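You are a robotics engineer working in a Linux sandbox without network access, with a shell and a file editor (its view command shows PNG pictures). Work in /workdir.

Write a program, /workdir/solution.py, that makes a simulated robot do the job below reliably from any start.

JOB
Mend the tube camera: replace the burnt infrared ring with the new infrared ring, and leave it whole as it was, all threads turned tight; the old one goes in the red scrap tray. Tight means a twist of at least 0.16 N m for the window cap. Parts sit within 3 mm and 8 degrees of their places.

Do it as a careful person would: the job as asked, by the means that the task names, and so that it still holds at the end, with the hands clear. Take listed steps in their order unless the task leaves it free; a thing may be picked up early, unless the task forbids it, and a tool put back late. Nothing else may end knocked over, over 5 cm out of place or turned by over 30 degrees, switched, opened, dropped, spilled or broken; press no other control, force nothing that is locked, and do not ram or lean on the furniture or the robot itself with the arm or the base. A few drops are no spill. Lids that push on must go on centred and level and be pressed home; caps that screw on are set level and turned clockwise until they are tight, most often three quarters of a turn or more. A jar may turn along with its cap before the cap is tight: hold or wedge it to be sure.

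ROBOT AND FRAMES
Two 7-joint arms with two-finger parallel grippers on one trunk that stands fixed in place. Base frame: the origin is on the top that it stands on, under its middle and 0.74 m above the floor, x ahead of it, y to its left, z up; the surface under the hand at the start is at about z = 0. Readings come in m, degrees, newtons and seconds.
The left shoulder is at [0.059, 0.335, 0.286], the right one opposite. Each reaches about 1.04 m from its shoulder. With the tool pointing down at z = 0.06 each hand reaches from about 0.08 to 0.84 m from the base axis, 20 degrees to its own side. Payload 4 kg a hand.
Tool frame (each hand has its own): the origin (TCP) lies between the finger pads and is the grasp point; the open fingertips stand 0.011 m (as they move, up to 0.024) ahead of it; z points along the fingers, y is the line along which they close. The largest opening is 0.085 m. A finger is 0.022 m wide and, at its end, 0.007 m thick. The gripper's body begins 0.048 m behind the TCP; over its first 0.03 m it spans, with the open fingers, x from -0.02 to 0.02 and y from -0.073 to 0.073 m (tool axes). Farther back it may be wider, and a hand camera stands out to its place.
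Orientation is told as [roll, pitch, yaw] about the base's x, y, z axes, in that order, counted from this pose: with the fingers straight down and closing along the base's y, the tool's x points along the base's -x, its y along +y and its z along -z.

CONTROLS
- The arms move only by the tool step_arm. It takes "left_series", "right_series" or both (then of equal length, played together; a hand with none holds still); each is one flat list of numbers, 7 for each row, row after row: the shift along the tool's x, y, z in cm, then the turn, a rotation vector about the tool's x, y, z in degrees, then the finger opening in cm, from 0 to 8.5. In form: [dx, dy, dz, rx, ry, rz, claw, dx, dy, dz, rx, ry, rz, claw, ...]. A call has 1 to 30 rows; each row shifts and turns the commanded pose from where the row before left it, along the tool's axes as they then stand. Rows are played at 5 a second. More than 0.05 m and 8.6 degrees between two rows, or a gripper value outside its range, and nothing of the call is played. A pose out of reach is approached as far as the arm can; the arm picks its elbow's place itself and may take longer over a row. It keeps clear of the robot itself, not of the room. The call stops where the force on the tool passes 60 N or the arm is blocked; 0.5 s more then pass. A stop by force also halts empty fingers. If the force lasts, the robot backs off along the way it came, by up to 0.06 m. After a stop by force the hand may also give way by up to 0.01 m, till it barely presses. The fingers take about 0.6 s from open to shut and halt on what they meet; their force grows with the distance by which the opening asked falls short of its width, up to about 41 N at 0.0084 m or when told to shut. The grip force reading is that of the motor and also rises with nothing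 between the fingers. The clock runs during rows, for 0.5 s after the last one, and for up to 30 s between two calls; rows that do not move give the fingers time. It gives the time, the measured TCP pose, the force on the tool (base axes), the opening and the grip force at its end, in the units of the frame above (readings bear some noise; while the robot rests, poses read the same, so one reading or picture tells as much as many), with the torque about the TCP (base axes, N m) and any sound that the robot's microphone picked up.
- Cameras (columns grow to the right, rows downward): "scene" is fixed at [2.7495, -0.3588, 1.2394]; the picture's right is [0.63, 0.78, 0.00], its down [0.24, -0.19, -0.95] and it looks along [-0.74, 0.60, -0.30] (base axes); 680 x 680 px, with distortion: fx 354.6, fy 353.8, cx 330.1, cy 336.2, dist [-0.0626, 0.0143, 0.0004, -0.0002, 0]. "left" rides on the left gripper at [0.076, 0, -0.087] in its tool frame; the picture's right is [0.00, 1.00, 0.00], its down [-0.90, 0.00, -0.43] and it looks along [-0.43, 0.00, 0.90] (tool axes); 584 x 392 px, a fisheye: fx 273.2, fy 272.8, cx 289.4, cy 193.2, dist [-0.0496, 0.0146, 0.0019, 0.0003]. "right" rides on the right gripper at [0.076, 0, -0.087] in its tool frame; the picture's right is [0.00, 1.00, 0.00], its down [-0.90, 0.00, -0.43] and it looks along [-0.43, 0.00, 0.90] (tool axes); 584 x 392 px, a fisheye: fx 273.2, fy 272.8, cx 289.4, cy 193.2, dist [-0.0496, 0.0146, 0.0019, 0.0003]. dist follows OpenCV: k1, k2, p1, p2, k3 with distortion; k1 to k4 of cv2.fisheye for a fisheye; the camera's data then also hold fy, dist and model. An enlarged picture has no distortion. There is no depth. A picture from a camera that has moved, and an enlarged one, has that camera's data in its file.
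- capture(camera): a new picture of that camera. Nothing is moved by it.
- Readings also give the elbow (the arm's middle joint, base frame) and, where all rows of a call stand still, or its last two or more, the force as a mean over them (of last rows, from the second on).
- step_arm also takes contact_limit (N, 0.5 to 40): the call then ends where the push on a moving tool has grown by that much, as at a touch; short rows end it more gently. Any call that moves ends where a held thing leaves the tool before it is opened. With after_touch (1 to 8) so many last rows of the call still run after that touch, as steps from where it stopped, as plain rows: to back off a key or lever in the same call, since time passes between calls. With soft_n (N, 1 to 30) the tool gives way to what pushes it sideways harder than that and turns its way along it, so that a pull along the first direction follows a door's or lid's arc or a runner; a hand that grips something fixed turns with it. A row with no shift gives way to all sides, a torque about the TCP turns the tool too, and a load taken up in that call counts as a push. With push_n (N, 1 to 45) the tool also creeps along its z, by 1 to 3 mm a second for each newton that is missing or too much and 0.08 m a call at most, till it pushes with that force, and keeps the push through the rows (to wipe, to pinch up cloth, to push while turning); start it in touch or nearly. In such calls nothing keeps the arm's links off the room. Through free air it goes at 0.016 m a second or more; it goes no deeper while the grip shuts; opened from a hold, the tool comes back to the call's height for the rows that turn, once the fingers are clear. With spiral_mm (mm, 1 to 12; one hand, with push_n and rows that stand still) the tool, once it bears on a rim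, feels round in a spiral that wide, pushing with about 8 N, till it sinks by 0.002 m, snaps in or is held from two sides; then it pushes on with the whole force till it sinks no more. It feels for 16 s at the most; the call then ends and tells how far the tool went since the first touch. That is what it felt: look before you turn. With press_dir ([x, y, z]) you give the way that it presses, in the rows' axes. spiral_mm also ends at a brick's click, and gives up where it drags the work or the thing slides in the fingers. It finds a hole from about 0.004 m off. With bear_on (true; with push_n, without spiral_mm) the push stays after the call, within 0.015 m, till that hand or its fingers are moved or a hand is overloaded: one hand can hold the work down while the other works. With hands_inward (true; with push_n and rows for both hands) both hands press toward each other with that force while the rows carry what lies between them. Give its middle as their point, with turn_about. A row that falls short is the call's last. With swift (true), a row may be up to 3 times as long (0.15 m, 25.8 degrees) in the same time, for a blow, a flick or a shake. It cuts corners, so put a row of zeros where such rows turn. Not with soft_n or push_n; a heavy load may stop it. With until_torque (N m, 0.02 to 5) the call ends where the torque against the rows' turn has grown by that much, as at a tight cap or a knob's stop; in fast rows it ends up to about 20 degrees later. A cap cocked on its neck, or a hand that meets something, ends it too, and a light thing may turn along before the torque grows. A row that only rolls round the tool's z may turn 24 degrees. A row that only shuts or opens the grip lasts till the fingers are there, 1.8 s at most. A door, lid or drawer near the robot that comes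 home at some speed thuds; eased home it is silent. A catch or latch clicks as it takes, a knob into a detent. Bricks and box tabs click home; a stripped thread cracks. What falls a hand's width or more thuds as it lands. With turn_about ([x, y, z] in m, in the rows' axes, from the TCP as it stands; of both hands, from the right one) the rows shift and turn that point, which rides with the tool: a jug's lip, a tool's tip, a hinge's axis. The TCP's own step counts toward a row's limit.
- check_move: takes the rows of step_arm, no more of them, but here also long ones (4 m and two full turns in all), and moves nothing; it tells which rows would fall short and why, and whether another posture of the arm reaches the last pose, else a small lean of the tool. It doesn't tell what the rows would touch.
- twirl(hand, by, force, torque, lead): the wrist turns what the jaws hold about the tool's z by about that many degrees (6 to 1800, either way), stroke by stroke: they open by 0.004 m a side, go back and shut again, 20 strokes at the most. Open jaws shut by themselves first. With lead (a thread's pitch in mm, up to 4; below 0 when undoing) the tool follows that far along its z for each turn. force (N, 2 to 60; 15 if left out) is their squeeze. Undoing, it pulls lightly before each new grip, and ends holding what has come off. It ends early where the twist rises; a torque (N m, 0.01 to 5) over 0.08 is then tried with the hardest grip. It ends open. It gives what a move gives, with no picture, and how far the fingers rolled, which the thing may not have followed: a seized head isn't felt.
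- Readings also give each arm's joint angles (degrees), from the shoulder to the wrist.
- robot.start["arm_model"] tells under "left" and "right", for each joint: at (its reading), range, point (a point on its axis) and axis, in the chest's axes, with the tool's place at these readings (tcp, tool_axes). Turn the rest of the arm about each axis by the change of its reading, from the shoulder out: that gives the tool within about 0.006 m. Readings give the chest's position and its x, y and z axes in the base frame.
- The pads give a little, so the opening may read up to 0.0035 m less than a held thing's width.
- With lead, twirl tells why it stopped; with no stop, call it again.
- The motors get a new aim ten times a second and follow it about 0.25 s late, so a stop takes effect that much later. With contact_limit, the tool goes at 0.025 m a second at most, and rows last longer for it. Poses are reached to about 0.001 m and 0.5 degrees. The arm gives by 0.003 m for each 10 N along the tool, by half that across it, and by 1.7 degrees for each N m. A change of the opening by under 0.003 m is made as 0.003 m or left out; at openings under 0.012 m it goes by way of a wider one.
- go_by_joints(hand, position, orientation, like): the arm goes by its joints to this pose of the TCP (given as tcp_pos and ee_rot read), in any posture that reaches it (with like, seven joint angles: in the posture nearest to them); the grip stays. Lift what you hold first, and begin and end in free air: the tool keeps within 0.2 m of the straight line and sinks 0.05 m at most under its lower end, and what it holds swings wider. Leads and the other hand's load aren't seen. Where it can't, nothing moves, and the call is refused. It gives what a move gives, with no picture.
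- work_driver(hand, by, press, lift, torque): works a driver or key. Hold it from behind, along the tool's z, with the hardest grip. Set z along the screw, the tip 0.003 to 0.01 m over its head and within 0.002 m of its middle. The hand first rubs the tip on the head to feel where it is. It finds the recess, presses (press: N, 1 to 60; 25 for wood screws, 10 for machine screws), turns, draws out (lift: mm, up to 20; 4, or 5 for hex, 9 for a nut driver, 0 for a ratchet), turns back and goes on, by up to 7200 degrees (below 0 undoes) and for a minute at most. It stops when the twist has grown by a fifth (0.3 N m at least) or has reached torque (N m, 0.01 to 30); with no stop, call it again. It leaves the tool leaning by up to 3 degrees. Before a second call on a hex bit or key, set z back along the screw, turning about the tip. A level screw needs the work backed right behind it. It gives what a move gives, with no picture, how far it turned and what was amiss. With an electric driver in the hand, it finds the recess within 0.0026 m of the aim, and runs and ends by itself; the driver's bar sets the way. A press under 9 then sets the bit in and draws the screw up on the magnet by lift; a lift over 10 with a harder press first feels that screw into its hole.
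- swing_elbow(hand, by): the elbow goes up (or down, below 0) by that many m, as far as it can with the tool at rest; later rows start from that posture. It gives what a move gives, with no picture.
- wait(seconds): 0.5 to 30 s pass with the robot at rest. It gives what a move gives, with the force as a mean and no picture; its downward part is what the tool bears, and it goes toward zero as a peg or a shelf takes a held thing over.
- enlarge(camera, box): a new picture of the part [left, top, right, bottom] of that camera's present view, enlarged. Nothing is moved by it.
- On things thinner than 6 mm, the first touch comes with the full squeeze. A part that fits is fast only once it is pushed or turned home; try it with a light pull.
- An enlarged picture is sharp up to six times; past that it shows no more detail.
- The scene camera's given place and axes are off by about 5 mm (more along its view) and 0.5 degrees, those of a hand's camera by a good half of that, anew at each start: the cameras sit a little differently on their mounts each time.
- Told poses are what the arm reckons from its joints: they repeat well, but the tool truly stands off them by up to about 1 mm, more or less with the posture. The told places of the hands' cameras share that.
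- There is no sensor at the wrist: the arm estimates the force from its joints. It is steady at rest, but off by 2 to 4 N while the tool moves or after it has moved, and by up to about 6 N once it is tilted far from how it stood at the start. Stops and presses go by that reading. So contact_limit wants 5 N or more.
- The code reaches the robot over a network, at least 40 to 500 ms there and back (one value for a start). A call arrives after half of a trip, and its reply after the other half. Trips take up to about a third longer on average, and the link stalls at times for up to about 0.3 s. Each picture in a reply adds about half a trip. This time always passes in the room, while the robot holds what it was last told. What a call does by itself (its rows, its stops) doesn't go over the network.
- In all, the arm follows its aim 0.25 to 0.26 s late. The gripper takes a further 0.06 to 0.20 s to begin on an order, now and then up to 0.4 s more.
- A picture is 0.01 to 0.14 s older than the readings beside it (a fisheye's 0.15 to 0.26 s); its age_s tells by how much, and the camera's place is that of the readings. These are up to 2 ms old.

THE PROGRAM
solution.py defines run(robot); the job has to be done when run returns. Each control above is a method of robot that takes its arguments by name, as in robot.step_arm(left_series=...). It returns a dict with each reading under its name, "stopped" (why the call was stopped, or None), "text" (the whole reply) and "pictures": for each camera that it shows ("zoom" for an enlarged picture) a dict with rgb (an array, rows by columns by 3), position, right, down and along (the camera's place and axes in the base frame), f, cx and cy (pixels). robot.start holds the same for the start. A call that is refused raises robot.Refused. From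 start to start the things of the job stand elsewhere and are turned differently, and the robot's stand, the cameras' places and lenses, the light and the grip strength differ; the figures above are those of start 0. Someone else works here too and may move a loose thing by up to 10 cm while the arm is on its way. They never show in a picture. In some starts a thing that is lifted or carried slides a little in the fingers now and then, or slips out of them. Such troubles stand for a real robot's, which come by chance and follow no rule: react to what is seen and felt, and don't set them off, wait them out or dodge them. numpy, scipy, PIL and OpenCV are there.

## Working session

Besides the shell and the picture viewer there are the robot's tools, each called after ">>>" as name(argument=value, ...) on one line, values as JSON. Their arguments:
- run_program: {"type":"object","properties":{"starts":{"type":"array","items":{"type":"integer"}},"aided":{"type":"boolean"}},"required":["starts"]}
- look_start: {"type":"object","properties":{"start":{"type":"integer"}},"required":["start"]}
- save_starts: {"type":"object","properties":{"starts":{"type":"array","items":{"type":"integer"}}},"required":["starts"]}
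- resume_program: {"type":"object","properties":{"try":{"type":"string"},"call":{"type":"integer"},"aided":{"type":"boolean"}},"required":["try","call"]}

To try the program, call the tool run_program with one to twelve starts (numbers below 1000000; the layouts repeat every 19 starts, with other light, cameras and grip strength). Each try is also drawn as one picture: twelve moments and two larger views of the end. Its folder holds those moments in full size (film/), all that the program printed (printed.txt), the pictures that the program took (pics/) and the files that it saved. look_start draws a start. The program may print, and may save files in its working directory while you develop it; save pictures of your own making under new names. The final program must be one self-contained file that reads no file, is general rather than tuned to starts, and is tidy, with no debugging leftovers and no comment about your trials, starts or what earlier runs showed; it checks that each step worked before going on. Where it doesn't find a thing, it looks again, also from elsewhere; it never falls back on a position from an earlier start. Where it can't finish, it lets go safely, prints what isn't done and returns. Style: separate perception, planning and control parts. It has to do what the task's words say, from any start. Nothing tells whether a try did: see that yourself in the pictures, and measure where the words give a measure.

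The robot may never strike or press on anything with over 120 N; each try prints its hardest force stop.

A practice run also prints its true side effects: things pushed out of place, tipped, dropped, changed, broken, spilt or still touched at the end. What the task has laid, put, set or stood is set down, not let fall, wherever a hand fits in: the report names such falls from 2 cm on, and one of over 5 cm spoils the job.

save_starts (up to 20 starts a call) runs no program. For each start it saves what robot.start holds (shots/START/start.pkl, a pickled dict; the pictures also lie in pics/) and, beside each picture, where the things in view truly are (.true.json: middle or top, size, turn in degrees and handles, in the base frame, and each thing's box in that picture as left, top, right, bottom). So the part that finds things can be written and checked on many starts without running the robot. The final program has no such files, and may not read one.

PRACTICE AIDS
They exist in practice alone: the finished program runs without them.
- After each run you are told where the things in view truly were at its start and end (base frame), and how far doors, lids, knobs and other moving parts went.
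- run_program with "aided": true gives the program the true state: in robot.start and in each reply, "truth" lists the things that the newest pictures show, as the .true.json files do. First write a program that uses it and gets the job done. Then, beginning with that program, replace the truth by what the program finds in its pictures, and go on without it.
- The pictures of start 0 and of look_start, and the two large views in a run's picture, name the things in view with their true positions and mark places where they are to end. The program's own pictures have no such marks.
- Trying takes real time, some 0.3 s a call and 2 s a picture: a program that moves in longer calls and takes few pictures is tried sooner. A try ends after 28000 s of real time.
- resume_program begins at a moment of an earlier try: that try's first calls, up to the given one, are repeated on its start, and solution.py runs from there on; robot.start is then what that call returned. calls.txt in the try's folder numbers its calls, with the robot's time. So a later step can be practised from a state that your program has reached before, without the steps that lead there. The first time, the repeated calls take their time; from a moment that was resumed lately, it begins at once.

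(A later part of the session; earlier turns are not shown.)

>>> run_program(starts=[0,1,2,4,5,7,9,12,14,17], aided=true)

```text
start 0: the program ran to its end; ended at 99 s after 65 calls; force stops 0; side effects: tube base is still touched; picture: runs/015_start0/film.png
truly, at the start (base frame, m): tube camera middle [0.441, 0.063, 0.067], turned 104.0 degrees; new infrared ring middle [0.613, 0.021, 0.015], turned 139.0 degrees; window cap middle [0.441, 0.063, 0.111], turned 104.0 degrees; sun shade middle [0.441, 0.063, 0.111], turned 104.0 degrees; red scrap tray top [0.654, 0.136, 0.013], turned 82.0 degrees; grey job board middle [0.516, -0.016, 0.005], turned 89.0 degrees; tube camera leaflet middle [0.21, -0.014, 0.133], turned 95.0 degrees; red scrap tray middle [0.655, 0.136, 0.02], turned 82.0 degrees
truly, at the end (base frame, m): tube camera middle [0.444, 0.064, 0.067], turned 102.0 degrees; new infrared ring middle [0.613, 0.021, 0.015], turned 139.0 degrees; window cap middle [0.444, 0.064, 0.111], turned 102.0 degrees; sun shade middle [0.512, 0.173, 0.041], turned 112.0 degrees; red scrap tray top [0.655, 0.136, 0.013], turned 83.0 degrees; grey job board middle [0.516, -0.016, 0.005], turned 89.0 degrees; red scrap tray middle [0.656, 0.136, 0.02], turned 83.0 degrees; tube camera leaflet middle [0.21, -0.014, 0.133], turned 95.0 degrees; fuse guard middle [0.345, 0.225, -0.306], turned 90.0 degrees; power unit chassis middle [0.27, -0.03, -0.309], turned 90.0 degrees; blue job board middle [0.245, -0.03, -0.319], turned 90.0 degrees
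r step n1  p[0.4446 0.0605 0.0558] r[ -0.7  82.2 -90.6] F[1.  0.9 9.4] Tz0.40 w50.8 g41.0 j7 172  
   #48 T199 t72 l step n3  p[0.4444 0.0641 0.1375] r[-0.1 -0.2 90. ] F[  1.1  -0.1 -15.1] Tz0.02 w58.0 g39.1 j7 46  
   #49 T203 t73 r step n2  p[0.4446 0.0608 0.0557] r[  0.   82.3 -89.9] F[ 1.2  0.4 14.9] Tz0.27 w50.8 g40.3 j7 169  
   #50 T213 t75 l step n3  p[0.4443 0.0639 0.1468] r[ 0.  -0.1 89.9] F[ 0.4 -0.4  0.5] Tz0.05 w58.0 g38.7 j7 46  ['heard: pop']
   #51 T219 t76 r step n3  p[0.4448 0.0609 0.0556] r[ -0.5  82.5 -90.3] F[1.1 3.5 0.4] Tz0.38 w50.8 g41.4 j7 164  
   #52 T226 t78 l step n3  p[0.4448 0.0634 0.1512] r[ 0.  -0.1 89.9] F[ 0.1 -0.5 -0.1] Tz-0.11 w58.0 g39.2 j7 46  
   #53 T231 t80 l step n3  p[0.4444 0.0637 0.1554] r[ 0.  -0.1 90. ] F[ 0.1 -0.6 -0.4] Tz0.04 w58.0 g39.0 j7 46  
   #54 T236 t81 l step n3  p[0.445  0.0633 0.1591] r[-0.1  0.  90. ] F[ 0.4 -1.4 -1.6] Tz-0.01 w58.0 g39.1 j7 46  
   #55 T240 t82 l step n3  p[0.445  0.0632 0.1628] r[ 0.  0. 90.] F[ 0.  -1.2 -0.7] Tz0.01 w58.0 g39.1 j7 47  
   #56 T243 t83 r step n1  p[0.4451 0.0607 0.0557] r[ -0.7  82.4 -90.5] F[0.3 3.  0. ] Tz0.37 w50.8 g40.7 j7 162  
   #57 T251 t85 l step n7  p[0.4442 0.0634 0.1994] r[ 0.  -0.1 89.9] F[ 1.  -0.6 -1.5] Tz-0.10 w58.0 g38.7 j7 47  
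> park sun shade
> free_spot sun shade
< free_spot [0.512 0.172 0.009]
> best_yaw sun shade [0.512 0.172 0.009] 90.0
< best_yaw 100.0
> set_down sun shade [0.512 0.172 0.009] 100.0 (0.0, 0.009000000000000001)
   #58 T255 t86 l step n1  p[0.445  0.063  0.2064] r[-0.1  0.  90. ] F[-0.1 -0.9 -1. ] Tz-0.11 w58.0 g39.3 j7 48  
   #59 T261 t87 l step n4  p[0.512  0.1731 0.206 ] r[  0.2   0.2 100. ] F[-1.7 -0.9 -0.4] Tz0.06 w58.0 g39.2 j7 55  
   #60 T282 t92 l step n23 {'contact_limit': 6.0} p[0.5114 0.1719 0.0904] r[ 0.2  0.1 99.9] F[ 0.7 -1.1  0.5] Tz0.22 w58.0 g39.0 j7 52  
  #62 MEAS sun shade guess [0.5114 0.1719 0.0325] -> [0.5115 0.1719 0.0343] lean [0. 0.] sup 0.85 lamp 0.0 true [0.512 0.172 0.034] yaw 112.0 tilt 0 ERR [-0.5 -0.1  0.3]
   #63 T302 t97 l step n14 {'contact_limit': 6.0} p[0.512  0.1722 0.0655] r[ 0.1  0.1 99.9] F[-0.5  0.2  3. ] Tz0.08 w58.0 g39.3 j7 52 STOP stopped in row 1 
   #64 T307 t98 l step n3  p[0.5119 0.1722 0.0654] r[ 0.1  0.2 99.9] F[-0.6  0.2  2.2] Tz0.09 w70.8 g0.0 j7 52  
   #65 T312 t99 l step n3  p[0.5119 0.1718 0.1182] r[ 0.   0.2 99.9] F[-0.1  0.2  0.8] Tz0.03 w70.8 g0.1 j7 53  
< set_down True
The tube camera is mended and the burnt ring lies in the scrap tray.
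REAL 312 s, calls 65

start 1: the program ran to its end; ended at 124 s after 65 calls; force stops 0; side effects: tube base is still touched; picture: runs/015_start1/film.png
truly, at the start (base frame, m): tube camera middle [0.506, -0.079, 0.067], turned 62.0 degrees; new infrared ring middle [0.404, -0.021, 0.015], turned 22.0 degrees; window cap middle [0.506, -0.079, 0.111], turned 62.0 degrees; sun shade middle [0.506, -0.079, 0.111], turned 62.0 degrees; red scrap tray top [0.536, 0.1, 0.013], turned -96.0 degrees; tube camera leaflet middle [0.205, -0.012, 0.133], turned 89.0 degrees; red scrap tray middle [0.536, 0.1, 0.02], turned -96.0 degrees; grey job board middle [0.516, -0.025, 0.005], turned 88.0 degrees
truly, at the end (base frame, m): tube camera middle [0.503, -0.078, 0.067], turned 61.0 degrees; new infrared ring middle [0.404, -0.02, 0.015], turned 22.0 degrees; window cap middle [0.503, -0.078, 0.111], turned 61.0 degrees; sun shade middle [0.44, 0.203, 0.041], turned 62.0 degrees; red scrap tray top [0.536, 0.1, 0.013], turned -96.0 degrees; grey job board middle [0.516, -0.025, 0.005], turned 88.0 degrees; red scrap tray middle [0.536, 0.1, 0.02], turned -96.0 degrees; tube camera leaflet middle [0.205, -0.012, 0.133], turned 89.0 degrees
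2.  -90.1] F[ 3.6 -1.8  6.6] Tz0.28 w51.2 g36.4 j7 138  
   #48 T206 t90 l step n3  p[ 0.502  -0.078   0.1383] r[-0.1 -0.3 89.7] F[  1.4  -1.7 -15.5] Tz0.12 w58.8 g36.8 j7 45  
   #49 T210 t92 r step n2  p[ 0.5025 -0.0815  0.057 ] r[  0.1  82.2 -89.8] F[ 3.  -2.6 16.6] Tz0.20 w51.2 g37.1 j7 138  
   #50 T216 t93 l step n3  p[ 0.503  -0.0788  0.1543] r[-0.1  0.  89.9] F[-2.7  3.3  0.3] Tz-0.03 w58.8 g37.6 j7 45  ['heard: pop']
   #51 T223 t95 r step n3  p[ 0.5028 -0.0815  0.0568] r[  0.4  82.5 -89.6] F[6.2 0.2 0. ] Tz0.28 w51.2 g36.3 j7 138  
   #52 T229 t96 l step n3  p[ 0.503  -0.0793  0.1547] r[-0.3  0.2 89.7] F[-1.2  1.6 -4.4] Tz-0.02 w58.8 g36.4 j7 45  
   #53 T235 t98 l step n3  p[ 0.5029 -0.079   0.1571] r[-0.2  0.2 89.7] F[ 0.7 -0.8 -1.5] Tz0.04 w58.8 g36.6 j7 45  
   #54 T240 t100 l step n3  p[ 0.5026 -0.0778  0.1575] r[-0.2  0.1 89.8] F[ 0.6  0.6 -3.4] Tz-0.03 w58.8 g37.1 j7 45  
   #55 T246 t101 l step n3  p[ 0.5024 -0.078   0.1648] r[-0.2  0.  89.7] F[-0.7  0.1 -1.9] Tz-0.03 w58.8 g36.9 j7 45  
   #56 T249 t102 r step n1  p[ 0.5027 -0.082   0.0568] r[  0.3  82.3 -89.7] F[ 2.7 -1.7 -0.2] Tz0.23 w51.2 g36.8 j7 138  
   #57 T256 t104 l step n6  p[ 0.5022 -0.0778  0.1999] r[-0.2  0.  89.7] F[ 2.4 -1.5 -3. ] Tz0.03 w58.8 g36.8 j7 46  
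> park sun shade
> free_spot sun shade
< free_spot [0.44  0.204 0.009]
> best_yaw sun shade [0.44  0.204 0.009] 90.0
< best_yaw 90.0
> set_down sun shade [0.44  0.204 0.009] 90.0 (0.0, 0.009000000000000001)
   #58 T260 t106 l step n1  p[ 0.5029 -0.0786  0.2068] r[-0.2  0.  89.7] F[ 2.7 -1.9 -1.4] Tz0.07 w58.8 g36.8 j7 46  
   #59 T272 t109 l step n8  p[0.4396 0.2032 0.207 ] r[ 0.2  0.  90.3] F[ 1.5 -0.3 -1.9] Tz0.18 w58.8 g36.6 j7 70  
   #60 T293 t115 l step n24 {'contact_limit': 6.0} p[0.4398 0.2034 0.0911] r[ 0.3  0.  90.3] F[ 0.3 -0.4 -0.6] Tz0.16 w58.8 g36.4 j7 69  
  #62 MEAS sun shade guess [0.4398 0.2034 0.0332] -> [0.4404 0.2028 0.0341] lean [0. 0.] sup 0.84 lamp 0.0 true [0.44  0.203 0.033] yaw 62.0 tilt 1 ERR [ 0.4 -0.2  1.1]
   #63 T311 t120 l step n14 {'contact_limit': 6.0} p[0.4402 0.203  0.0675] r[ 0.2  0.  90.3] F[ 0.6 -0.9 -0.5] Tz-0.03 w58.8 g36.9 j7 68 STOP stopped in row 1 
   #64 T317 t122 l step n3  p[0.4402 0.2031 0.0674] r[ 0.2  0.  90.3] F[ 0.7 -1.  -1.2] Tz-0.02 w71.6 g0.0 j7 68  
   #65 T323 t124 l step n3  p[0.4391 0.203  0.1188] r[ 0.2  0.  90.3] F[1.6 0.8 0.3] Tz0.06 w71.6 g0.1 j7 69  
< set_down True
The tube camera is mended and the burnt ring lies in the scrap tray.
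REAL 323 s, calls 65

start 2: the program ran to its end; ended at 98 s after 64 calls; force stops 0; side effects: tube base is still touched; picture: runs/015_start2/film.png
truly, at the start (base frame, m): tube camera middle [0.468, -0.016, 0.067], turned 51.0 degrees; new infrared ring middle [0.651, 0.058, 0.015], turned -6.0 degrees; window cap middle [0.468, -0.016, 0.111], turned 51.0 degrees; sun shade middle [0.468, -0.016, 0.111], turned 51.0 degrees; red scrap tray top [0.546, 0.117, 0.013], turned 91.0 degrees; tube camera leaflet middle [0.219, -0.066, 0.133], turned 85.0 degrees; grey job board middle [0.519, -0.112, 0.005], turned 91.0 degrees; red scrap tray middle [0.546, 0.117, 0.02], turned 91.0 degrees
truly, at the end (base frame, m): tube camera middle [0.468, -0.016, 0.067], turned 52.0 degrees; new infrared ring middle [0.651, 0.058, 0.015], turned -6.0 degrees; window cap middle [0.468, -0.016, 0.111], turned 52.0 degrees; sun shade middle [0.432, 0.101, 0.041], turned 32.0 degrees; red scrap tray top [0.547, 0.117, 0.013], turned 91.0 degrees; grey job board middle [0.519, -0.112, 0.005], turned 91.0 degrees; red scrap tray middle [0.547, 0.117, 0.02], turned 91.0 degrees; tube camera leaflet middle [0.219, -0.066, 0.133], turned 85.0 degrees
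n3  p[ 0.468  -0.0165  0.1383] r[-0.1  0.  90.1] F[ 1.6 -0.1 -7.6] Tz0.31 w58.4 g43.6 j7 46  
   #47 T176 t73 r step n1  p[ 0.4684 -0.0223  0.0543] r[ -1.4  82.2 -91.5] F[2.2 0.8 8.7] Tz0.81 w51.2 g43.6 j7 146  
   #48 T181 t74 l step n3  p[ 0.4694 -0.0175  0.1491] r[-0.3  0.2 90. ] F[ 0.3  2.1 -0.1] Tz0.29 w58.4 g43.5 j7 47  ['heard: pop']
   #49 T185 t75 r step n1  p[ 0.4685 -0.0223  0.0541] r[ -1.9  82.2 -92.1] F[1.3 1.9 1.9] Tz0.67 w51.2 g43.2 j7 146  
   #50 T190 t76 l step n3  p[ 0.4683 -0.0167  0.1492] r[-0.1  0.  90. ] F[-0.1  0.6  0.7] Tz0.09 w58.4 g43.5 j7 47  
   #51 T195 t77 l step n3  p[ 0.4684 -0.0169  0.153 ] r[-0.1  0.  90. ] F[ 0.4  0.1 -0.2] Tz0.09 w58.4 g43.6 j7 47  
   #52 T200 t78 l step n3  p[ 0.468  -0.0165  0.1571] r[-0.1  0.  90. ] F[ 0.4 -0.5  0. ] Tz0.13 w58.4 g43.9 j7 47  
   #53 T204 t80 l step n3  p[ 0.468  -0.0164  0.161 ] r[-0.1  0.  90. ] F[-0.3 -0.8 -0.6] Tz0.12 w58.4 g43.2 j7 47  
   #54 T209 t81 l step n3  p[ 0.4684 -0.0169  0.1648] r[-0.1  0.  90. ] F[0.9 0.4 0.8] Tz0.14 w58.4 g43.3 j7 47  
   #55 T213 t82 r step n1  p[ 0.4685 -0.0224  0.0541] r[ -2.   82.2 -92.1] F[1.9 0.3 2.2] Tz0.87 w51.2 g43.5 j7 146  
   #56 T220 t83 l step n6  p[ 0.4688 -0.017   0.2007] r[-0.1  0.1 90. ] F[ 0.3  0.6 -1.1] Tz0.04 w58.4 g43.8 j7 47  
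> park sun shade
> free_spot sun shade
< free_spot [0.432 0.1   0.009]
> best_yaw sun shade [0.432 0.1   0.009] 90.0
< best_yaw 70.0
> set_down sun shade [0.432 0.1   0.009] 70.0 (0.0, 0.009000000000000001)
   #57 T223 t84 l step n1  p[ 0.4686 -0.0167  0.2073] r[-0.1  0.  90. ] F[ 0.6 -0.8  0.5] Tz0.21 w58.4 g43.5 j7 47  
   #58 T229 t86 l step n4  p[0.4319 0.1001 0.2072] r[ 0.2  0.3 69.7] F[ 0.3 -0.3  0. ] Tz0.11 w58.4 g43.6 j7 74  
   #59 T249 t91 l step n24 {'contact_limit': 6.0} p[0.4319 0.0998 0.0923] r[ 0.2  0.1 69.8] F[1.1 0.2 0.9] Tz0.20 w58.4 g43.8 j7 72  
  #61 MEAS sun shade guess [0.4319 0.0998 0.0344] -> [0.432  0.0997 0.0344] lean [0. 0.] sup 0.89 lamp 0.0 true [0.432 0.1   0.033] yaw 32.0 tilt 0 ERR [-0.  -0.3  1.4]
   #62 T266 t96 l step n14 {'contact_limit': 6.0} p[0.432  0.1    0.0678] r[ 0.2  0.1 69.8] F[0.1 0.4 1.4] Tz0.21 w58.4 g44.0 j7 71 STOP stopped in row 1 
   #63 T271 t97 l step n3  p[0.432  0.1    0.0677] r[ 0.2  0.1 69.8] F[0.3 0.1 0.5] Tz0.20 w71.3 g0.0 j7 71  
   #64 T276 t98 l step n3  p[0.4317 0.0998 0.1193] r[ 0.1  0.1 69.8] F[0.8 1.2 0.2] Tz0.05 w71.3 g0.0 j7 72  
< set_down True
The tube camera is mended and the burnt ring lies in the scrap tray.
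REAL 276 s, calls 64

start 4: the program ran to its end; ended at 103 s after 64 calls; force stops 0; side effects: tube base is still touched; picture: runs/015_start4/film.png
truly, at the start (base frame, m): tube camera middle [0.491, -0.067, 0.067], turned 98.0 degrees; new infrared ring middle [0.483, 0.079, 0.015], turned -149.0 degrees; window cap middle [0.491, -0.067, 0.111], turned 98.0 degrees; sun shade middle [0.491, -0.067, 0.111], turned 98.0 degrees; red scrap tray top [0.52, 0.184, 0.013], turned 90.0 degrees; red scrap tray middle [0.52, 0.184, 0.02], turned 90.0 degrees; grey job board middle [0.491, -0.045, 0.005], turned 90.0 degrees; tube camera leaflet middle [0.196, -0.015, 0.133], turned 93.0 degrees
truly, at the end (base frame, m): tube camera middle [0.488, -0.066, 0.067], turned 99.0 degrees; new infrared ring middle [0.483, 0.08, 0.015], turned -149.0 degrees; window cap middle [0.488, -0.066, 0.111], turned 99.0 degrees; sun shade middle [0.577, 0.053, 0.041], turned 99.0 degrees; red scrap tray top [0.52, 0.184, 0.013], turned 90.0 degrees; grey job board middle [0.491, -0.044, 0.005], turned 90.0 degrees; red scrap tray middle [0.52, 0.184, 0.02], turned 90.0 degrees; tube camera leaflet middle [0.196, -0.015, 0.133], turned 93.0 degrees
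  p[ 0.4869 -0.0656  0.1385] r[ 0.1 -0.1 90.1] F[ 0.3  0.2 -7.8] Tz0.12 w58.3 g40.6 j7 36  
   #47 T179 t75 r step n1  p[ 0.488  -0.0721  0.0559] r[ -0.4  82.1 -90.5] F[-1.4 -2.1  9.3] Tz-0.47 w51.3 g41.5 j7 156  
   #48 T188 t77 l step n3  p[ 0.4876 -0.0654  0.145 ] r[ 0.  0. 90.] F[ 0.3 -0.1  0.3] Tz-0.02 w58.3 g40.7 j7 37  ['heard: pop']
   #49 T192 t78 r step n1  p[ 0.4883 -0.0724  0.0559] r[ -0.3  82.2 -90.4] F[-2.1 -2.8  3.4] Tz-0.48 w51.3 g41.2 j7 156  
   #50 T200 t80 l step n3  p[ 0.4873 -0.066   0.1496] r[ 0.  -0.1 90. ] F[ 0.5  0.3 -1.5] Tz-0.08 w58.3 g40.6 j7 37  
   #51 T206 t81 l step n3  p[ 0.4878 -0.0662  0.1534] r[ 0.  0. 90.] F[ 0.8  0.5 -1.1] Tz0.07 w58.3 g40.7 j7 37  
   #52 T212 t82 l step n3  p[ 0.4877 -0.0662  0.158 ] r[ 0.  0. 90.] F[ 0.7  1.4 -1.9] Tz-0.08 w58.3 g40.5 j7 37  
   #53 T217 t84 l step n3  p[ 0.4874 -0.0664  0.1619] r[ 0.  0. 90.] F[ 1.3 -0.1 -1.2] Tz0.06 w58.3 g41.1 j7 37  
   #54 T222 t85 l step n3  p[ 0.488  -0.0666  0.165 ] r[ 0.  0. 90.] F[0.1 1.2 0. ] Tz-0.05 w58.3 g40.8 j7 37  
   #55 T225 t86 r step n1  p[ 0.4884 -0.0728  0.056 ] r[ -0.2  82.1 -90.4] F[-2.1 -3.8  2.3] Tz-0.49 w51.3 g41.0 j7 156  
   #56 T232 t88 l step n6  p[ 0.4873 -0.0669  0.2   ] r[ 0.  0. 90.] F[ 0.5  0.  -0.3] Tz-0.01 w58.3 g40.9 j7 38  
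> park sun shade
> free_spot sun shade
< free_spot [0.576 0.052 0.009]
> best_yaw sun shade [0.576 0.052 0.009] 90.0
< best_yaw 90.0
> set_down sun shade [0.576 0.052 0.009] 90.0 (0.0, 0.009000000000000001)
   #57 T236 t89 l step n1  p[ 0.4873 -0.0664  0.2069] r[ 0.  0. 90.] F[ 0.7  0.8 -1.3] Tz0.09 w58.3 g40.4 j7 38  
   #58 T242 t90 l step n4  p[0.5761 0.0524 0.2068] r[ 0.1  0.1 89.9] F[ 0.2 -1.   0.2] Tz0.11 w58.3 g40.8 j7 53  
   #59 T264 t96 l step n24 {'contact_limit': 6.0} p[0.576  0.052  0.0914] r[ 0.1 -0.1 90. ] F[ 0.3 -0.8  0. ] Tz0.10 w58.3 g41.4 j7 50  
  #61 MEAS sun shade guess [0.576  0.052  0.0335] -> [0.5763 0.0521 0.0335] lean [0. 0.] sup 0.88 lamp 0.0 true [0.576 0.053 0.033] yaw 99.0 tilt 0 ERR [ 0.3 -0.9  0.5]
   #62 T284 t100 l step n14 {'contact_limit': 6.0} p[0.5766 0.0523 0.068 ] r[ 0.  0. 90.] F[-0.7  0.   1.2] Tz0.04 w58.3 g41.1 j7 50 STOP stopped in row 1 
   #63 T291 t102 l step n3  p[0.5766 0.0522 0.0679] r[ 0.  0. 90.] F[-0.3 -0.3  0.3] Tz0.05 w71.3 g0.0 j7 50  
   #64 T296 t103 l step n3  p[0.5754 0.0523 0.1179] r[ 0.  0. 90.] F[ 0.9  0.7 -0.8] Tz0.20 w71.3 g0.1 j7 51  
< set_down True
The tube camera is mended and the burnt ring lies in the scrap tray.
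REAL 296 s, calls 64

start 5: the program ran to its end; ended at 108 s after 66 calls; force stops 0; side effects: tube base is still touched; picture: runs/015_start5/film.png
truly, at the start (base frame, m): tube camera middle [0.528, -0.066, 0.067], turned 120.0 degrees; new infrared ring middle [0.614, 0.115, 0.015], turned 47.0 degrees; window cap middle [0.528, -0.066, 0.111], turned 120.0 degrees; sun shade middle [0.528, -0.066, 0.111], turned 120.0 degrees; red scrap tray top [0.589, 0.226, 0.013], turned -78.0 degrees; grey job board middle [0.515, 0.011, 0.005], turned 93.0 degrees; red scrap tray middle [0.589, 0.226, 0.02], turned -78.0 degrees; tube camera leaflet middle [0.202, -0.016, 0.133], turned 103.0 degrees
truly, at the end (base frame, m): tube camera middle [0.532, -0.066, 0.067], turned 121.0 degrees; new infrared ring middle [0.614, 0.115, 0.015], turned 47.0 degrees; window cap middle [0.532, -0.066, 0.111], turned 121.0 degrees; sun shade middle [0.512, 0.059, 0.041], turned 91.0 degrees; red scrap tray top [0.589, 0.226, 0.013], turned -78.0 degrees; grey job board middle [0.515, 0.012, 0.005], turned 93.0 degrees; red scrap tray middle [0.589, 0.226, 0.02], turned -78.0 degrees; tube camera leaflet middle [0.202, -0.016, 0.133], turned 103.0 degrees
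r[-0.1 -0.4 90.2] F[  0.6   1.8 -17.6] Tz0.16 w58.3 g42.9 j7 43  
   #49 T183 t78 r step n3  p[ 0.5318 -0.0696  0.0565] r[  1.3  82.6 -88.4] F[-2.9 -5.6 24. ] Tz0.41 w51.3 g42.5 j7 147  
   #50 T189 t80 l step n3  p[ 0.531  -0.0648  0.1374] r[-0.2 -0.4 90.3] F[  2.4   2.2 -23.3] Tz0.21 w58.3 g42.5 j7 43  
   #51 T193 t81 r step n1  p[ 0.5317 -0.0693  0.0562] r[  2.7  83.1 -87. ] F[-4.1 -6.4 30.4] Tz0.02 w51.3 g42.5 j7 148  
   #52 T198 t82 l step n3  p[ 0.5319 -0.0662  0.156 ] r[-0.4  0.2 89.8] F[-0.8  4.9 -1.7] Tz0.09 w58.3 g43.0 j7 44  ['heard: pop']
   #53 T205 t84 r step n4  p[ 0.5315 -0.0691  0.0557] r[  3.   82.8 -86.9] F[-0.1  0.3  4.2] Tz0.17 w51.3 g42.6 j7 148  
   #54 T210 t85 l step n3  p[ 0.5316 -0.0665  0.1593] r[-0.2  0.2 89.9] F[-1.4  3.3 -2. ] Tz0.04 w58.3 g43.0 j7 44  
   #55 T215 t86 l step n3  p[ 0.5311 -0.0665  0.161 ] r[-0.2  0.3 89.8] F[-0.2  0.  -1.6] Tz0.01 w58.3 g42.7 j7 44  
   #56 T220 t88 l step n3  p[ 0.531  -0.0668  0.1645] r[-0.1  0.3 89.8] F[ 0.4 -0.3 -2.6] Tz0.11 w58.3 g43.0 j7 44  
   #57 T224 t88 r step n1  p[ 0.5316 -0.0698  0.0557] r[  3.   82.2 -86.5] F[0.1 0.8 4.3] Tz0.15 w51.3 g41.6 j7 147  
   #58 T232 t90 l step n6  p[ 0.5306 -0.0662  0.1994] r[-0.1  0.3 89.8] F[-0.1  0.5 -1.8] Tz0.02 w58.3 g42.1 j7 45  
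> park sun shade
> free_spot sun shade
< free_spot [0.512 0.06  0.009]
> best_yaw sun shade [0.512 0.06  0.009] 90.0
< best_yaw 60.0
> set_down sun shade [0.512 0.06  0.009] 60.0 (0.0, 0.009000000000000001)
   #59 T236 t91 l step n1  p[ 0.5307 -0.0663  0.206 ] r[-0.1  0.3 89.8] F[-0.2  1.4 -3.2] Tz0.10 w58.3 g42.7 j7 45  
   #60 T245 t94 l step n4  p[0.5118 0.0602 0.2062] r[ 0.3  0.1 60. ] F[ 0.5 -0.7 -2. ] Tz0.13 w58.3 g43.0 j7 79  
   #61 T266 t99 l step n23 {'contact_limit': 6.0} p[0.5123 0.0604 0.0918] r[ 0.3  0.1 60. ] F[-0.6  0.7 -2.6] Tz0.14 w58.3 g42.5 j7 76  
  #63 MEAS sun shade guess [0.5123 0.0604 0.0339] -> [0.5126 0.0606 0.0334] lean [0. 0.] sup 0.85 lamp 0.0 true [0.512 0.06  0.033] yaw 90.0 tilt 1 ERR [0.6 0.6 0.4]
   #64 T288 t104 l step n14 {'contact_limit': 6.0} p[0.5123 0.0592 0.0679] r[ 0.3  0.1 60.1] F[-0.7  2.2 -1.5] Tz0.14 w58.3 g42.4 j7 75 STOP stopped in row 1 
   #65 T296 t106 l step n3  p[0.5118 0.0602 0.0677] r[ 0.2  0.1 60. ] F[-0.3  0.2 -1.2] Tz0.09 w71.3 g0.0 j7 75  
   #66 T302 t108 l step n3  p[0.511  0.0608 0.1183] r[ 0.2  0.1 60. ] F[ 0.6 -0.7 -3.7] Tz0.10 w71.3 g0.1 j7 76  
< set_down True
The tube camera is mended and the burnt ring lies in the scrap tray.
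REAL 302 s, calls 66

start 7: the program ran to its end; ended at 87 s after 61 calls; force stops 0; side effects: tube base is still touched; tube shade is still touched; picture: runs/015_start7/film.png
truly, at the start (base frame, m): tube camera middle [0.602, -0.065, 0.067], turned 89.0 degrees; new infrared ring middle [0.521, 0.126, 0.015], turned 28.0 degrees; window cap middle [0.602, -0.065, 0.111], turned 89.0 degrees; sun shade middle [0.602, -0.065, 0.111], turned 89.0 degrees; red scrap tray top [0.44, -0.018, 0.013], turned -165.0 degrees; tube camera leaflet middle [0.203, 0.029, 0.133], turned 86.0 degrees; red scrap tray middle [0.44, -0.018, 0.02], turned -165.0 degrees; grey job board middle [0.534, -0.034, 0.005], turned 91.0 degrees
truly, at the end (base frame, m): tube camera middle [0.596, -0.059, 0.087], turned 90.0 degrees; new infrared ring middle [0.521, 0.126, 0.015], turned 28.0 degrees; window cap middle [0.598, -0.059, 0.13], turned 90.0 degrees; sun shade middle [0.598, -0.06, 0.131], turned 90.0 degrees; red scrap tray top [0.44, -0.018, 0.013], turned -165.0 degrees; grey job board middle [0.534, -0.034, 0.005], turned 91.0 degrees; red scrap tray middle [0.44, -0.018, 0.02], turned -165.0 degrees; tube camera leaflet middle [0.203, 0.029, 0.133], turned 86.0 degrees
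0.6022 -0.0651  0.1382] r[ 0.2 -0.6 89.8] F[  5.8  -2.1 -15.5] Tz0.13 w58.8 g47.1 j7 56  
   #56 T192 t78 r step n1  p[ 0.6013 -0.0678  0.0562] r[  0.8  82.5 -88.8] F[-2.5 -2.5 20.2] Tz0.60 w51.6 g46.6 j7 131  
   #57 T197 t79 l step n3  p[ 0.602  -0.065   0.1384] r[ 0.4 -0.8 89.8] F[  6.   -1.2 -15.6] Tz0.14 w58.8 g47.3 j7 56  
   #58 T203 t81 l step n3  p[ 0.6026 -0.0659  0.1386] r[ 0.4 -0.9 89.8] F[ 0.2  1.8 -0.7] Tz0.05 w58.8 g46.4 j7 56 STOP stopped in row 3 (left hand): the arm was blocked; the commanded pose is now the measured one 
   #59 T207 t82 r step n3  p[ 0.6013 -0.0679  0.0607] r[  0.2  82.4 -89.4] F[  2.7  -3.5 -12.6] Tz0.19 w51.6 g46.5 j7 130  
   #60 T218 t85 l step n11  p[ 0.6006 -0.063   0.1537] r[ 1.7 -2.7 89.9] F[ 1.   1.3 -4.2] Tz0.01 w58.8 g47.2 j7 55 STOP stopped in row 11 (left hand): the arm was blocked; the commanded pose is now the measured one 
< take_off RAISED Trouble the left hand fell short of its goal (stopped in row 11 (left hand): the arm was blocked; the commanded pose is now the measured one)
< remove RAISED Trouble the left hand fell short of its goal (stopped in row 11 (left hand): the arm was blocked; the commanded pose is now the measured one)
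Could not take off the sun shade: the left hand fell short of its goal (stopped in row 11 (left hand): the arm was blocked; the commanded pose is now the measured one).
Not done: take off the sun shade.
> let_go 
> park sun shade
> free_spot sun shade
< free_spot [0.616 0.068 0.009]
> best_yaw sun shade [0.616 0.068 0.009] 90.0
< best_yaw 120.0
> set_down sun shade [0.616 0.068 0.009] 120.0 (0.0, 0.009000000000000001)
   #61 T223 t87 l step n2  p[ 0.5996 -0.0607  0.1589] r[ 2.9 -4.7 89.8] F[-1.7  2.3 -4.7] Tz0.26 w59.2 g47.6 j7 55 STOP stopped in row 2 (left hand): the arm was blocked; the commanded pose is now the measured one 
< set_down RAISED Trouble the left hand fell short of its goal (stopped in row 2 (left hand): the arm was blocked; the commanded pose is now the measured one)
< park RAISED Trouble the left hand fell short of its goal (stopped in row 2 (left hand): the arm was blocked; the commanded pose is now the measured one)
< let_go RAISED Trouble the left hand fell short of its goal (stopped in row 2 (left hand): the arm was blocked; the commanded pose is now the measured one)
The hands could not be cleared: the left hand fell short of its goal (stopped in row 2 (left hand): the arm was blocked; the commanded pose is now the measured one).
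REAL 223 s, calls 61

start 9: the program ran to its end; ended at 104 s after 67 calls; force stops 0; side effects: tube base is still touched; picture: runs/015_start9/film.png
truly, at the start (base frame, m): tube camera middle [0.51, -0.062, 0.067], turned 121.0 degrees; new infrared ring middle [0.453, 0.062, 0.015], turned -151.0 degrees; window cap middle [0.51, -0.062, 0.111], turned 121.0 degrees; sun shade middle [0.51, -0.062, 0.111], turned 121.0 degrees; red scrap tray top [0.636, 0.095, 0.013], turned -149.0 degrees; tube camera leaflet middle [0.266, 0.017, 0.133], turned 85.0 degrees; red scrap tray middle [0.636, 0.095, 0.02], turned -149.0 degrees; grey job board middle [0.54, -0.001, 0.005], turned 90.0 degrees
truly, at the end (base frame, m): tube camera middle [0.508, -0.061, 0.067], turned 123.0 degrees; new infrared ring middle [0.453, 0.062, 0.015], turned -151.0 degrees; window cap middle [0.508, -0.061, 0.111], turned 123.0 degrees; sun shade middle [0.506, 0.155, 0.041], turned 122.0 degrees; red scrap tray top [0.636, 0.095, 0.013], turned -149.0 degrees; grey job board middle [0.54, 0.0, 0.005], turned 90.0 degrees; red scrap tray middle [0.636, 0.095, 0.02], turned -149.0 degrees; tube camera leaflet middle [0.266, 0.017, 0.133], turned 85.0 degrees
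-88.8] F[-4.3 -2.1 16.1] Tz-0.09 w50.7 g47.7 j7 151  
   #50 T195 t77 l step n3  p[ 0.5068 -0.06    0.1376] r[ 0.  -0.7 90.1] F[  1.2   0.1 -23.2] Tz0.27 w57.9 g45.9 j7 34  
   #51 T201 t78 r step n2  p[ 0.5074 -0.0651  0.0558] r[  1.1  82.8 -88.9] F[-4.4 -2.7 22.1] Tz0.09 w50.7 g48.2 j7 152  ['heard: pop']
   #52 T206 t79 l step n3  p[ 0.5077 -0.0605  0.1512] r[-0.1 -0.3 90.1] F[ -1.4   2.  -10. ] Tz0.16 w57.9 g46.3 j7 34  
   #53 T212 t80 r step n3  p[ 0.5073 -0.0652  0.0558] r[  2.   82.8 -88. ] F[-3.7 -0.4  6.7] Tz-0.10 w50.7 g47.7 j7 152  
   #54 T217 t82 l step n3  p[ 0.5076 -0.0605  0.156 ] r[-0.1 -0.1 90.1] F[ -3.7   2.3 -11.3] Tz0.18 w57.9 g45.7 j7 35  
   #55 T223 t83 l step n3  p[ 0.5072 -0.0613  0.1602] r[ 0.  -0.3 90.1] F[-1.2 -1.1 -2.5] Tz0.27 w57.9 g46.0 j7 35  
   #56 T227 t84 r step n2  p[ 0.508  -0.0659  0.056 ] r[  1.8  82.3 -88.3] F[-3.5  0.6  0.2] Tz-0.21 w50.7 g47.4 j7 151  
   #57 T232 t85 l step n3  p[ 0.5071 -0.0608  0.1645] r[ 0.1 -0.2 90.1] F[-1.  -1.8 -2.1] Tz0.09 w57.9 g46.2 j7 35  
   #58 T236 t86 r step n1  p[ 0.508  -0.0659  0.056 ] r[  1.8  82.3 -88.3] F[-3.5  0.5  0. ] Tz-0.24 w50.7 g47.2 j7 151  
   #59 T244 t88 l step n6  p[ 0.5074 -0.0616  0.1994] r[ 0.  -0.2 90. ] F[-1.  -0.7 -2.2] Tz-0.01 w57.9 g46.0 j7 36  
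> park sun shade
> free_spot sun shade
< free_spot [0.504 0.156 0.009]
> best_yaw sun shade [0.504 0.156 0.009] 90.0
< best_yaw 90.0
> set_down sun shade [0.504 0.156 0.009] 90.0 (0.0, 0.009000000000000001)
   #60 T248 t89 l step n1  p[ 0.5067 -0.0607  0.2056] r[ 0.1 -0.2 90. ] F[-0.5 -1.3 -2.5] Tz0.20 w57.9 g46.0 j7 36  
   #61 T256 t91 l step n6  p[0.5047 0.1564 0.2068] r[-0.1  0.1 89.9] F[ 0.3 -2.  -1.6] Tz0.11 w57.9 g45.6 j7 54  
   #62 T276 t96 l step n23 {'contact_limit': 6.0} p[0.5049 0.1561 0.0908] r[-0.1 -0.1 89.9] F[-0.7 -0.3 -0.8] Tz0.19 w57.9 g45.7 j7 48  
  #64 MEAS sun shade guess [0.5049 0.1561 0.0329] -> [0.505  0.1564 0.0319] lean [0. 0.] sup 0.90 lamp 0.0 true [0.505 0.156 0.032] yaw 122.0 tilt 0 ERR [ 0.   0.4 -0.1]
   #65 T296 t100 l step n13 {'contact_limit': 6.0} p[0.5049 0.1557 0.0672] r[-0.1 -0.1 89.9] F[0.  0.2 1.2] Tz0.07 w57.9 g45.9 j7 47 STOP stopped in row 1 
   #66 T303 t102 l step n3  p[0.505  0.1557 0.0672] r[-0.1 -0.1 89.9] F[0.2 0.3 0.8] Tz0.06 w70.8 g0.1 j7 47  
   #67 T309 t103 l step n3  p[0.5049 0.1567 0.1176] r[-0.1 -0.1 89.9] F[-0.7 -0.3 -1.4] Tz-0.02 w70.8 g0.1 j7 49  
< set_down True
The tube camera is mended and the burnt ring lies in the scrap tray.
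REAL 309 s, calls 67

start 12: the program ran to its end; ended at 88 s after 61 calls; force stops 0; side effects: tube base is still touched; tube shade is still touched; picture: runs/015_start12/film.png
truly, at the start (base frame, m): tube camera middle [0.584, -0.064, 0.067], turned 84.0 degrees; new infrared ring middle [0.648, 0.058, 0.015], turned -61.0 degrees; window cap middle [0.584, -0.064, 0.111], turned 84.0 degrees; sun shade middle [0.584, -0.064, 0.111], turned 84.0 degrees; red scrap tray top [0.576, 0.209, 0.013], turned 89.0 degrees; tube camera leaflet middle [0.218, 0.005, 0.133], turned 80.0 degrees; grey job board middle [0.542, -0.018, 0.005], turned 89.0 degrees; red scrap tray middle [0.576, 0.209, 0.02], turned 89.0 degrees
truly, at the end (base frame, m): tube camera middle [0.577, -0.055, 0.091], turned 85.0 degrees; new infrared ring middle [0.648, 0.058, 0.015], turned -61.0 degrees; window cap middle [0.578, -0.056, 0.134], turned 85.0 degrees; sun shade middle [0.578, -0.056, 0.135], turned 84.0 degrees; red scrap tray top [0.576, 0.209, 0.013], turned 89.0 degrees; grey job board middle [0.542, -0.018, 0.005], turned 89.0 degrees; red scrap tray middle [0.576, 0.209, 0.02], turned 89.0 degrees; tube camera leaflet middle [0.218, 0.005, 0.133], turned 80.0 degrees
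 0.5829 -0.0633  0.1379] r[ 0.2 -0.8 90.3] F[  4.9  -0.7 -15.1] Tz0.02 w58.5 g44.0 j7 54  
   #56 T196 t79 r step n1  p[ 0.5841 -0.0701  0.0569] r[ -1.2  82.6 -91.1] F[-7.6 -1.1 12.9] Tz-0.58 w51.5 g43.6 j7 139  
   #57 T201 t80 l step n3  p[ 0.5827 -0.0631  0.1379] r[ 0.3 -0.9 90.3] F[  6.1  -1.2 -15.3] Tz0.06 w58.5 g43.6 j7 54  
   #58 T208 t82 l step n3  p[ 0.5826 -0.0636  0.1379] r[ 0.3 -0.9 90.3] F[2.9 0.7 1.6] Tz-0.18 w58.5 g44.5 j7 54 STOP stopped in row 3 (left hand): the arm was blocked; the commanded pose is now the measured one 
   #59 T213 t83 r step n3  p[ 0.5839 -0.0708  0.0617] r[ -0.3  82.2 -90.2] F[ -3.4  -2.2 -16.2] Tz-0.66 w51.5 g43.7 j7 139  
   #60 T223 t86 l step n11  p[ 0.5805 -0.0613  0.1546] r[ 1.7 -2.8 90.4] F[ 1.8  2.7 -3.9] Tz0.04 w58.5 g43.9 j7 53 STOP stopped in row 11 (left hand): the arm was blocked; the commanded pose is now the measured one 
< take_off RAISED Trouble the left hand fell short of its goal (stopped in row 11 (left hand): the arm was blocked; the commanded pose is now the measured one)
< remove RAISED Trouble the left hand fell short of its goal (stopped in row 11 (left hand): the arm was blocked; the commanded pose is now the measured one)
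Could not take off the sun shade: the left hand fell short of its goal (stopped in row 11 (left hand): the arm was blocked; the commanded pose is now the measured one).
Not done: take off the sun shade.
> let_go 
> park sun shade
> free_spot sun shade
< free_spot [0.496 0.028 0.009]
> best_yaw sun shade [0.496 0.028 0.009] 90.0
< best_yaw 90.0
> set_down sun shade [0.496 0.028 0.009] 90.0 (0.0, 0.009000000000000001)
   #61 T228 t88 l step n2  p[ 0.5783 -0.0585  0.1616] r[ 2.7 -4.7 90.6] F[-1.2  0.2 -3.8] Tz-0.09 w58.5 g43.6 j7 52 STOP stopped in row 2 (left hand): the arm was blocked; the commanded pose is now the measured one 
< set_down RAISED Trouble the left hand fell short of its goal (stopped in row 2 (left hand): the arm was blocked; the commanded pose is now the measured one)
< park RAISED Trouble the left hand fell short of its goal (stopped in row 2 (left hand): the arm was blocked; the commanded pose is now the measured one)
< let_go RAISED Trouble the left hand fell short of its goal (stopped in row 2 (left hand): the arm was blocked; the commanded pose is now the measured one)
The hands could not be cleared: the left hand fell short of its goal (stopped in row 2 (left hand): the arm was blocked; the commanded pose is now the measured one).
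REAL 228 s, calls 61

start 14: the program ran to its end; ended at 93 s after 64 calls; force stops 0; side effects: tube base is still touched; tube shade is still touched; picture: runs/015_start14/film.png
truly, at the start (base frame, m): tube camera middle [0.605, -0.136, 0.067], turned 107.0 degrees; new infrared ring middle [0.623, -0.034, 0.015], turned -166.0 degrees; window cap middle [0.605, -0.136, 0.111], turned 107.0 degrees; sun shade middle [0.605, -0.136, 0.111], turned 107.0 degrees; red scrap tray top [0.509, -0.011, 0.013], turned 109.0 degrees; red scrap tray middle [0.509, -0.011, 0.02], turned 109.0 degrees; tube camera leaflet middle [0.215, -0.028, 0.133], turned 94.0 degrees; grey job board middle [0.532, -0.13, 0.005], turned 92.0 degrees
truly, at the end (base frame, m): tube camera middle [0.48, -0.172, 0.088], turned 107.0 degrees; new infrared ring middle [0.623, -0.034, 0.015], turned -166.0 degrees; window cap middle [0.481, -0.172, 0.132], turned 107.0 degrees; sun shade middle [0.481, -0.172, 0.132], turned 107.0 degrees; red scrap tray top [0.509, -0.011, 0.013], turned 109.0 degrees; grey job board middle [0.532, -0.13, 0.005], turned 92.0 degrees; red scrap tray middle [0.509, -0.011, 0.02], turned 109.0 degrees; tube camera leaflet middle [0.215, -0.028, 0.133], turned 94.0 degrees
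0.4876 -0.1791  0.1387] r[ 0.  -0.6 90. ] F[  3.8  -3.6 -16.7] Tz0.13 w58.7 g36.4 j7 39  
   #59 T207 t84 l step n3  p[ 0.4872 -0.1789  0.1388] r[ 0.1 -0.8 90. ] F[  4.7  -3.1 -16. ] Tz0.10 w58.7 g37.1 j7 39  
   #60 T211 t85 l step n3  p[ 0.4871 -0.1788  0.1388] r[ 0.1 -1.  89.9] F[  5.3  -3.7 -16.6] Tz0.09 w58.7 g37.0 j7 39  
   #61 T217 t87 l step n3  p[ 0.4868 -0.1788  0.139 ] r[ 0.2 -1.1 89.9] F[-0.1  0.5 -5.1] Tz0.03 w58.7 g36.7 j7 39 STOP stopped in row 3 (left hand): the arm was blocked; the commanded pose is now the measured one 
   #62 T221 t88 r step n3  p[ 0.4865 -0.1811  0.0609] r[  0.7  82.3 -89.1] F[  2.3  -0.8 -10.5] Tz-0.03 w51.1 g36.3 j7 119  
   #63 T231 t92 l step n11  p[ 0.485  -0.1761  0.1544] r[ 1.2 -3.4 90. ] F[-1.4 -1.3 -3.8] Tz-0.04 w58.7 g37.5 j7 39 STOP stopped in row 11 (left hand): the arm was blocked; the commanded pose is now the measured one 
< take_off RAISED Trouble the left hand fell short of its goal (stopped in row 11 (left hand): the arm was blocked; the commanded pose is now the measured one)
< remove RAISED Trouble the left hand fell short of its goal (stopped in row 11 (left hand): the arm was blocked; the commanded pose is now the measured one)
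Could not take off the sun shade: the left hand fell short of its goal (stopped in row 11 (left hand): the arm was blocked; the commanded pose is now the measured one).
Not done: take off the sun shade.
> let_go 
> park sun shade
> free_spot sun shade
< free_spot [0.44  0.092 0.009]
> best_yaw sun shade [0.44  0.092 0.009] 90.0
< best_yaw 90.0
> set_down sun shade [0.44  0.092 0.009] 90.0 (0.0, 0.009000000000000001)
   #64 T236 t93 l step n2  p[ 0.4828 -0.1739  0.1611] r[ 2.  -5.6 90.1] F[ 0.1  0.  -4. ] Tz-0.05 w58.7 g36.9 j7 39 STOP stopped in row 2 (left hand): the arm was blocked; the commanded pose is now the measured one 
< set_down RAISED Trouble the left hand fell short of its goal (stopped in row 2 (left hand): the arm was blocked; the commanded pose is now the measured one)
< park RAISED Trouble the left hand fell short of its goal (stopped in row 2 (left hand): the arm was blocked; the commanded pose is now the measured one)
< let_go RAISED Trouble the left hand fell short of its goal (stopped in row 2 (left hand): the arm was blocked; the commanded pose is now the measured one)
The hands could not be cleared: the left hand fell short of its goal (stopped in row 2 (left hand): the arm was blocked; the commanded pose is now the measured one).
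REAL 236 s, calls 64

start 17: the program ran to its end; ended at 102 s after 66 calls; force stops 0; side effects: tube base is still touched; picture: runs/015_start17/film.png
truly, at the start (base frame, m): tube camera middle [0.455, -0.157, 0.067], turned 49.0 degrees; new infrared ring middle [0.639, 0.078, 0.015], turned 158.0 degrees; window cap middle [0.455, -0.157, 0.111], turned 49.0 degrees; sun shade middle [0.455, -0.157, 0.111], turned 49.0 degrees; red scrap tray top [0.497, 0.031, 0.013], turned 93.0 degrees; red scrap tray middle [0.497, 0.031, 0.02], turned 93.0 degrees; grey job board middle [0.53, -0.129, 0.005], turned 88.0 degrees; tube camera leaflet middle [0.233, -0.033, 0.133], turned 100.0 degrees
truly, at the end (base frame, m): tube camera middle [0.452, -0.155, 0.067], turned 52.0 degrees; new infrared ring middle [0.639, 0.078, 0.015], turned 158.0 degrees; window cap middle [0.452, -0.155, 0.111], turned 53.0 degrees; sun shade middle [0.576, -0.098, 0.041], turned 52.0 degrees; red scrap tray top [0.497, 0.031, 0.013], turned 92.0 degrees; grey job board middle [0.53, -0.129, 0.005], turned 87.0 degrees; red scrap tray middle [0.497, 0.031, 0.02], turned 92.0 degrees; tube camera leaflet middle [0.233, -0.033, 0.133], turned 100.0 degrees
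 g44.9 j7 34  
   #49 T180 t75 r step n2  p[ 0.4524 -0.164   0.0558] r[  0.7  82.4 -89.1] F[-1.8  1.  24.2] Tz-0.60 w51.5 g44.7 j7 114  
   #50 T185 t76 l step n3  p[ 0.4511 -0.1558  0.1377] r[ 0.4  0.1 90.1] F[  2.9  -1.1 -18.5] Tz0.14 w58.9 g45.2 j7 34  
   #51 T189 t77 l step n3  p[ 0.451  -0.1556  0.1377] r[ 0.4  0.  90.1] F[  4.6  -3.  -19.7] Tz0.16 w58.9 g44.4 j7 34  
   #52 T192 t78 r step n1  p[ 0.4518 -0.1638  0.0555] r[  0.9  82.7 -88.8] F[-2.   1.8 28.3] Tz-0.60 w51.5 g44.8 j7 114  
   #53 T197 t79 l step n3  p[ 0.4509 -0.1555  0.1377] r[ 0.4 -0.2 90.1] F[  5.9  -4.5 -20.3] Tz0.16 w58.9 g45.0 j7 34  
   #54 T204 t81 l step n3  p[ 0.4511 -0.1559  0.1596] r[ 0.3  0.1 90. ] F[-0.2 -1.4 -0.7] Tz0.07 w58.2 g45.3 j7 34  ['heard: pop']
   #55 T209 t82 r step n3  p[ 0.4519 -0.1634  0.0556] r[  1.6  82.6 -88.1] F[-2.8  3.   3. ] Tz-0.38 w51.5 g43.8 j7 114  
   #56 T216 t84 l step n3  p[ 0.4513 -0.1558  0.1649] r[ 0.3  0.  90. ] F[-0.3 -1.1 -2.1] Tz-0.09 w58.2 g45.1 j7 35  
   #57 T219 t85 r step n1  p[ 0.4521 -0.1636  0.0556] r[  1.5  82.5 -88.1] F[-3.7  2.7  2.3] Tz-0.30 w51.5 g44.2 j7 114  
   #58 T226 t87 l step n6  p[ 0.4518 -0.1565  0.2005] r[ 0.3  0.  90. ] F[-1.1  2.1 -0.5] Tz0.00 w58.2 g44.7 j7 35  
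> park sun shade
> free_spot sun shade
< free_spot [ 0.576 -0.1    0.009]
> best_yaw sun shade [ 0.576 -0.1    0.009] 90.0
< best_yaw 90.0
> set_down sun shade [ 0.576 -0.1    0.009] 90.0 (0.0, 0.009000000000000001)
   #59 T230 t88 l step n1  p[ 0.4516 -0.1562  0.2075] r[ 0.3  0.  90. ] F[-0.6  1.5 -1.4] Tz0.05 w58.2 g44.9 j7 35  
   #60 T235 t89 l step n4  p[ 0.5763 -0.1001  0.2067] r[ 0.4  0.1 90. ] F[-1.4 -0.3 -2.1] Tz0.02 w58.2 g44.9 j7 48  
   #61 T258 t95 l step n24 {'contact_limit': 6.0} p[ 0.5759 -0.1007  0.0926] r[ 0.3  0.  90. ] F[0.8 1.3 0.7] Tz0.13 w58.2 g44.6 j7 46  
  #63 MEAS sun shade guess [ 0.5759 -0.1007  0.0347] -> [ 0.5757 -0.0991  0.0343] lean [ 0.7 -2.1] sup 0.90 lamp 0.0 true [ 0.576 -0.099  0.032] yaw 51.0 tilt 2 ERR [-0.3 -0.1  2.3]
   #64 T276 t100 l step n14 {'contact_limit': 6.0} p[ 0.5765 -0.1003  0.0688] r[ 0.3  0.  90. ] F[-0.4  2.4  0.9] Tz0.12 w58.2 g44.9 j7 46 STOP stopped in row 1 
   #65 T282 t101 l step n3  p[ 0.5765 -0.1004  0.0687] r[ 0.3  0.  90. ] F[-0.2  1.8  0.1] Tz0.12 w71.0 g0.1 j7 46  
   #66 T286 t102 l step n3  p[ 0.5749 -0.0999  0.1187] r[ 0.1  0.1 90. ] F[ 2.6  0.5 -0.8] Tz0.06 w71.0 g0.1 j7 47  
< set_down True
The tube camera is mended and the burnt ring lies in the scrap tray.
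REAL 286 s, calls 66
```

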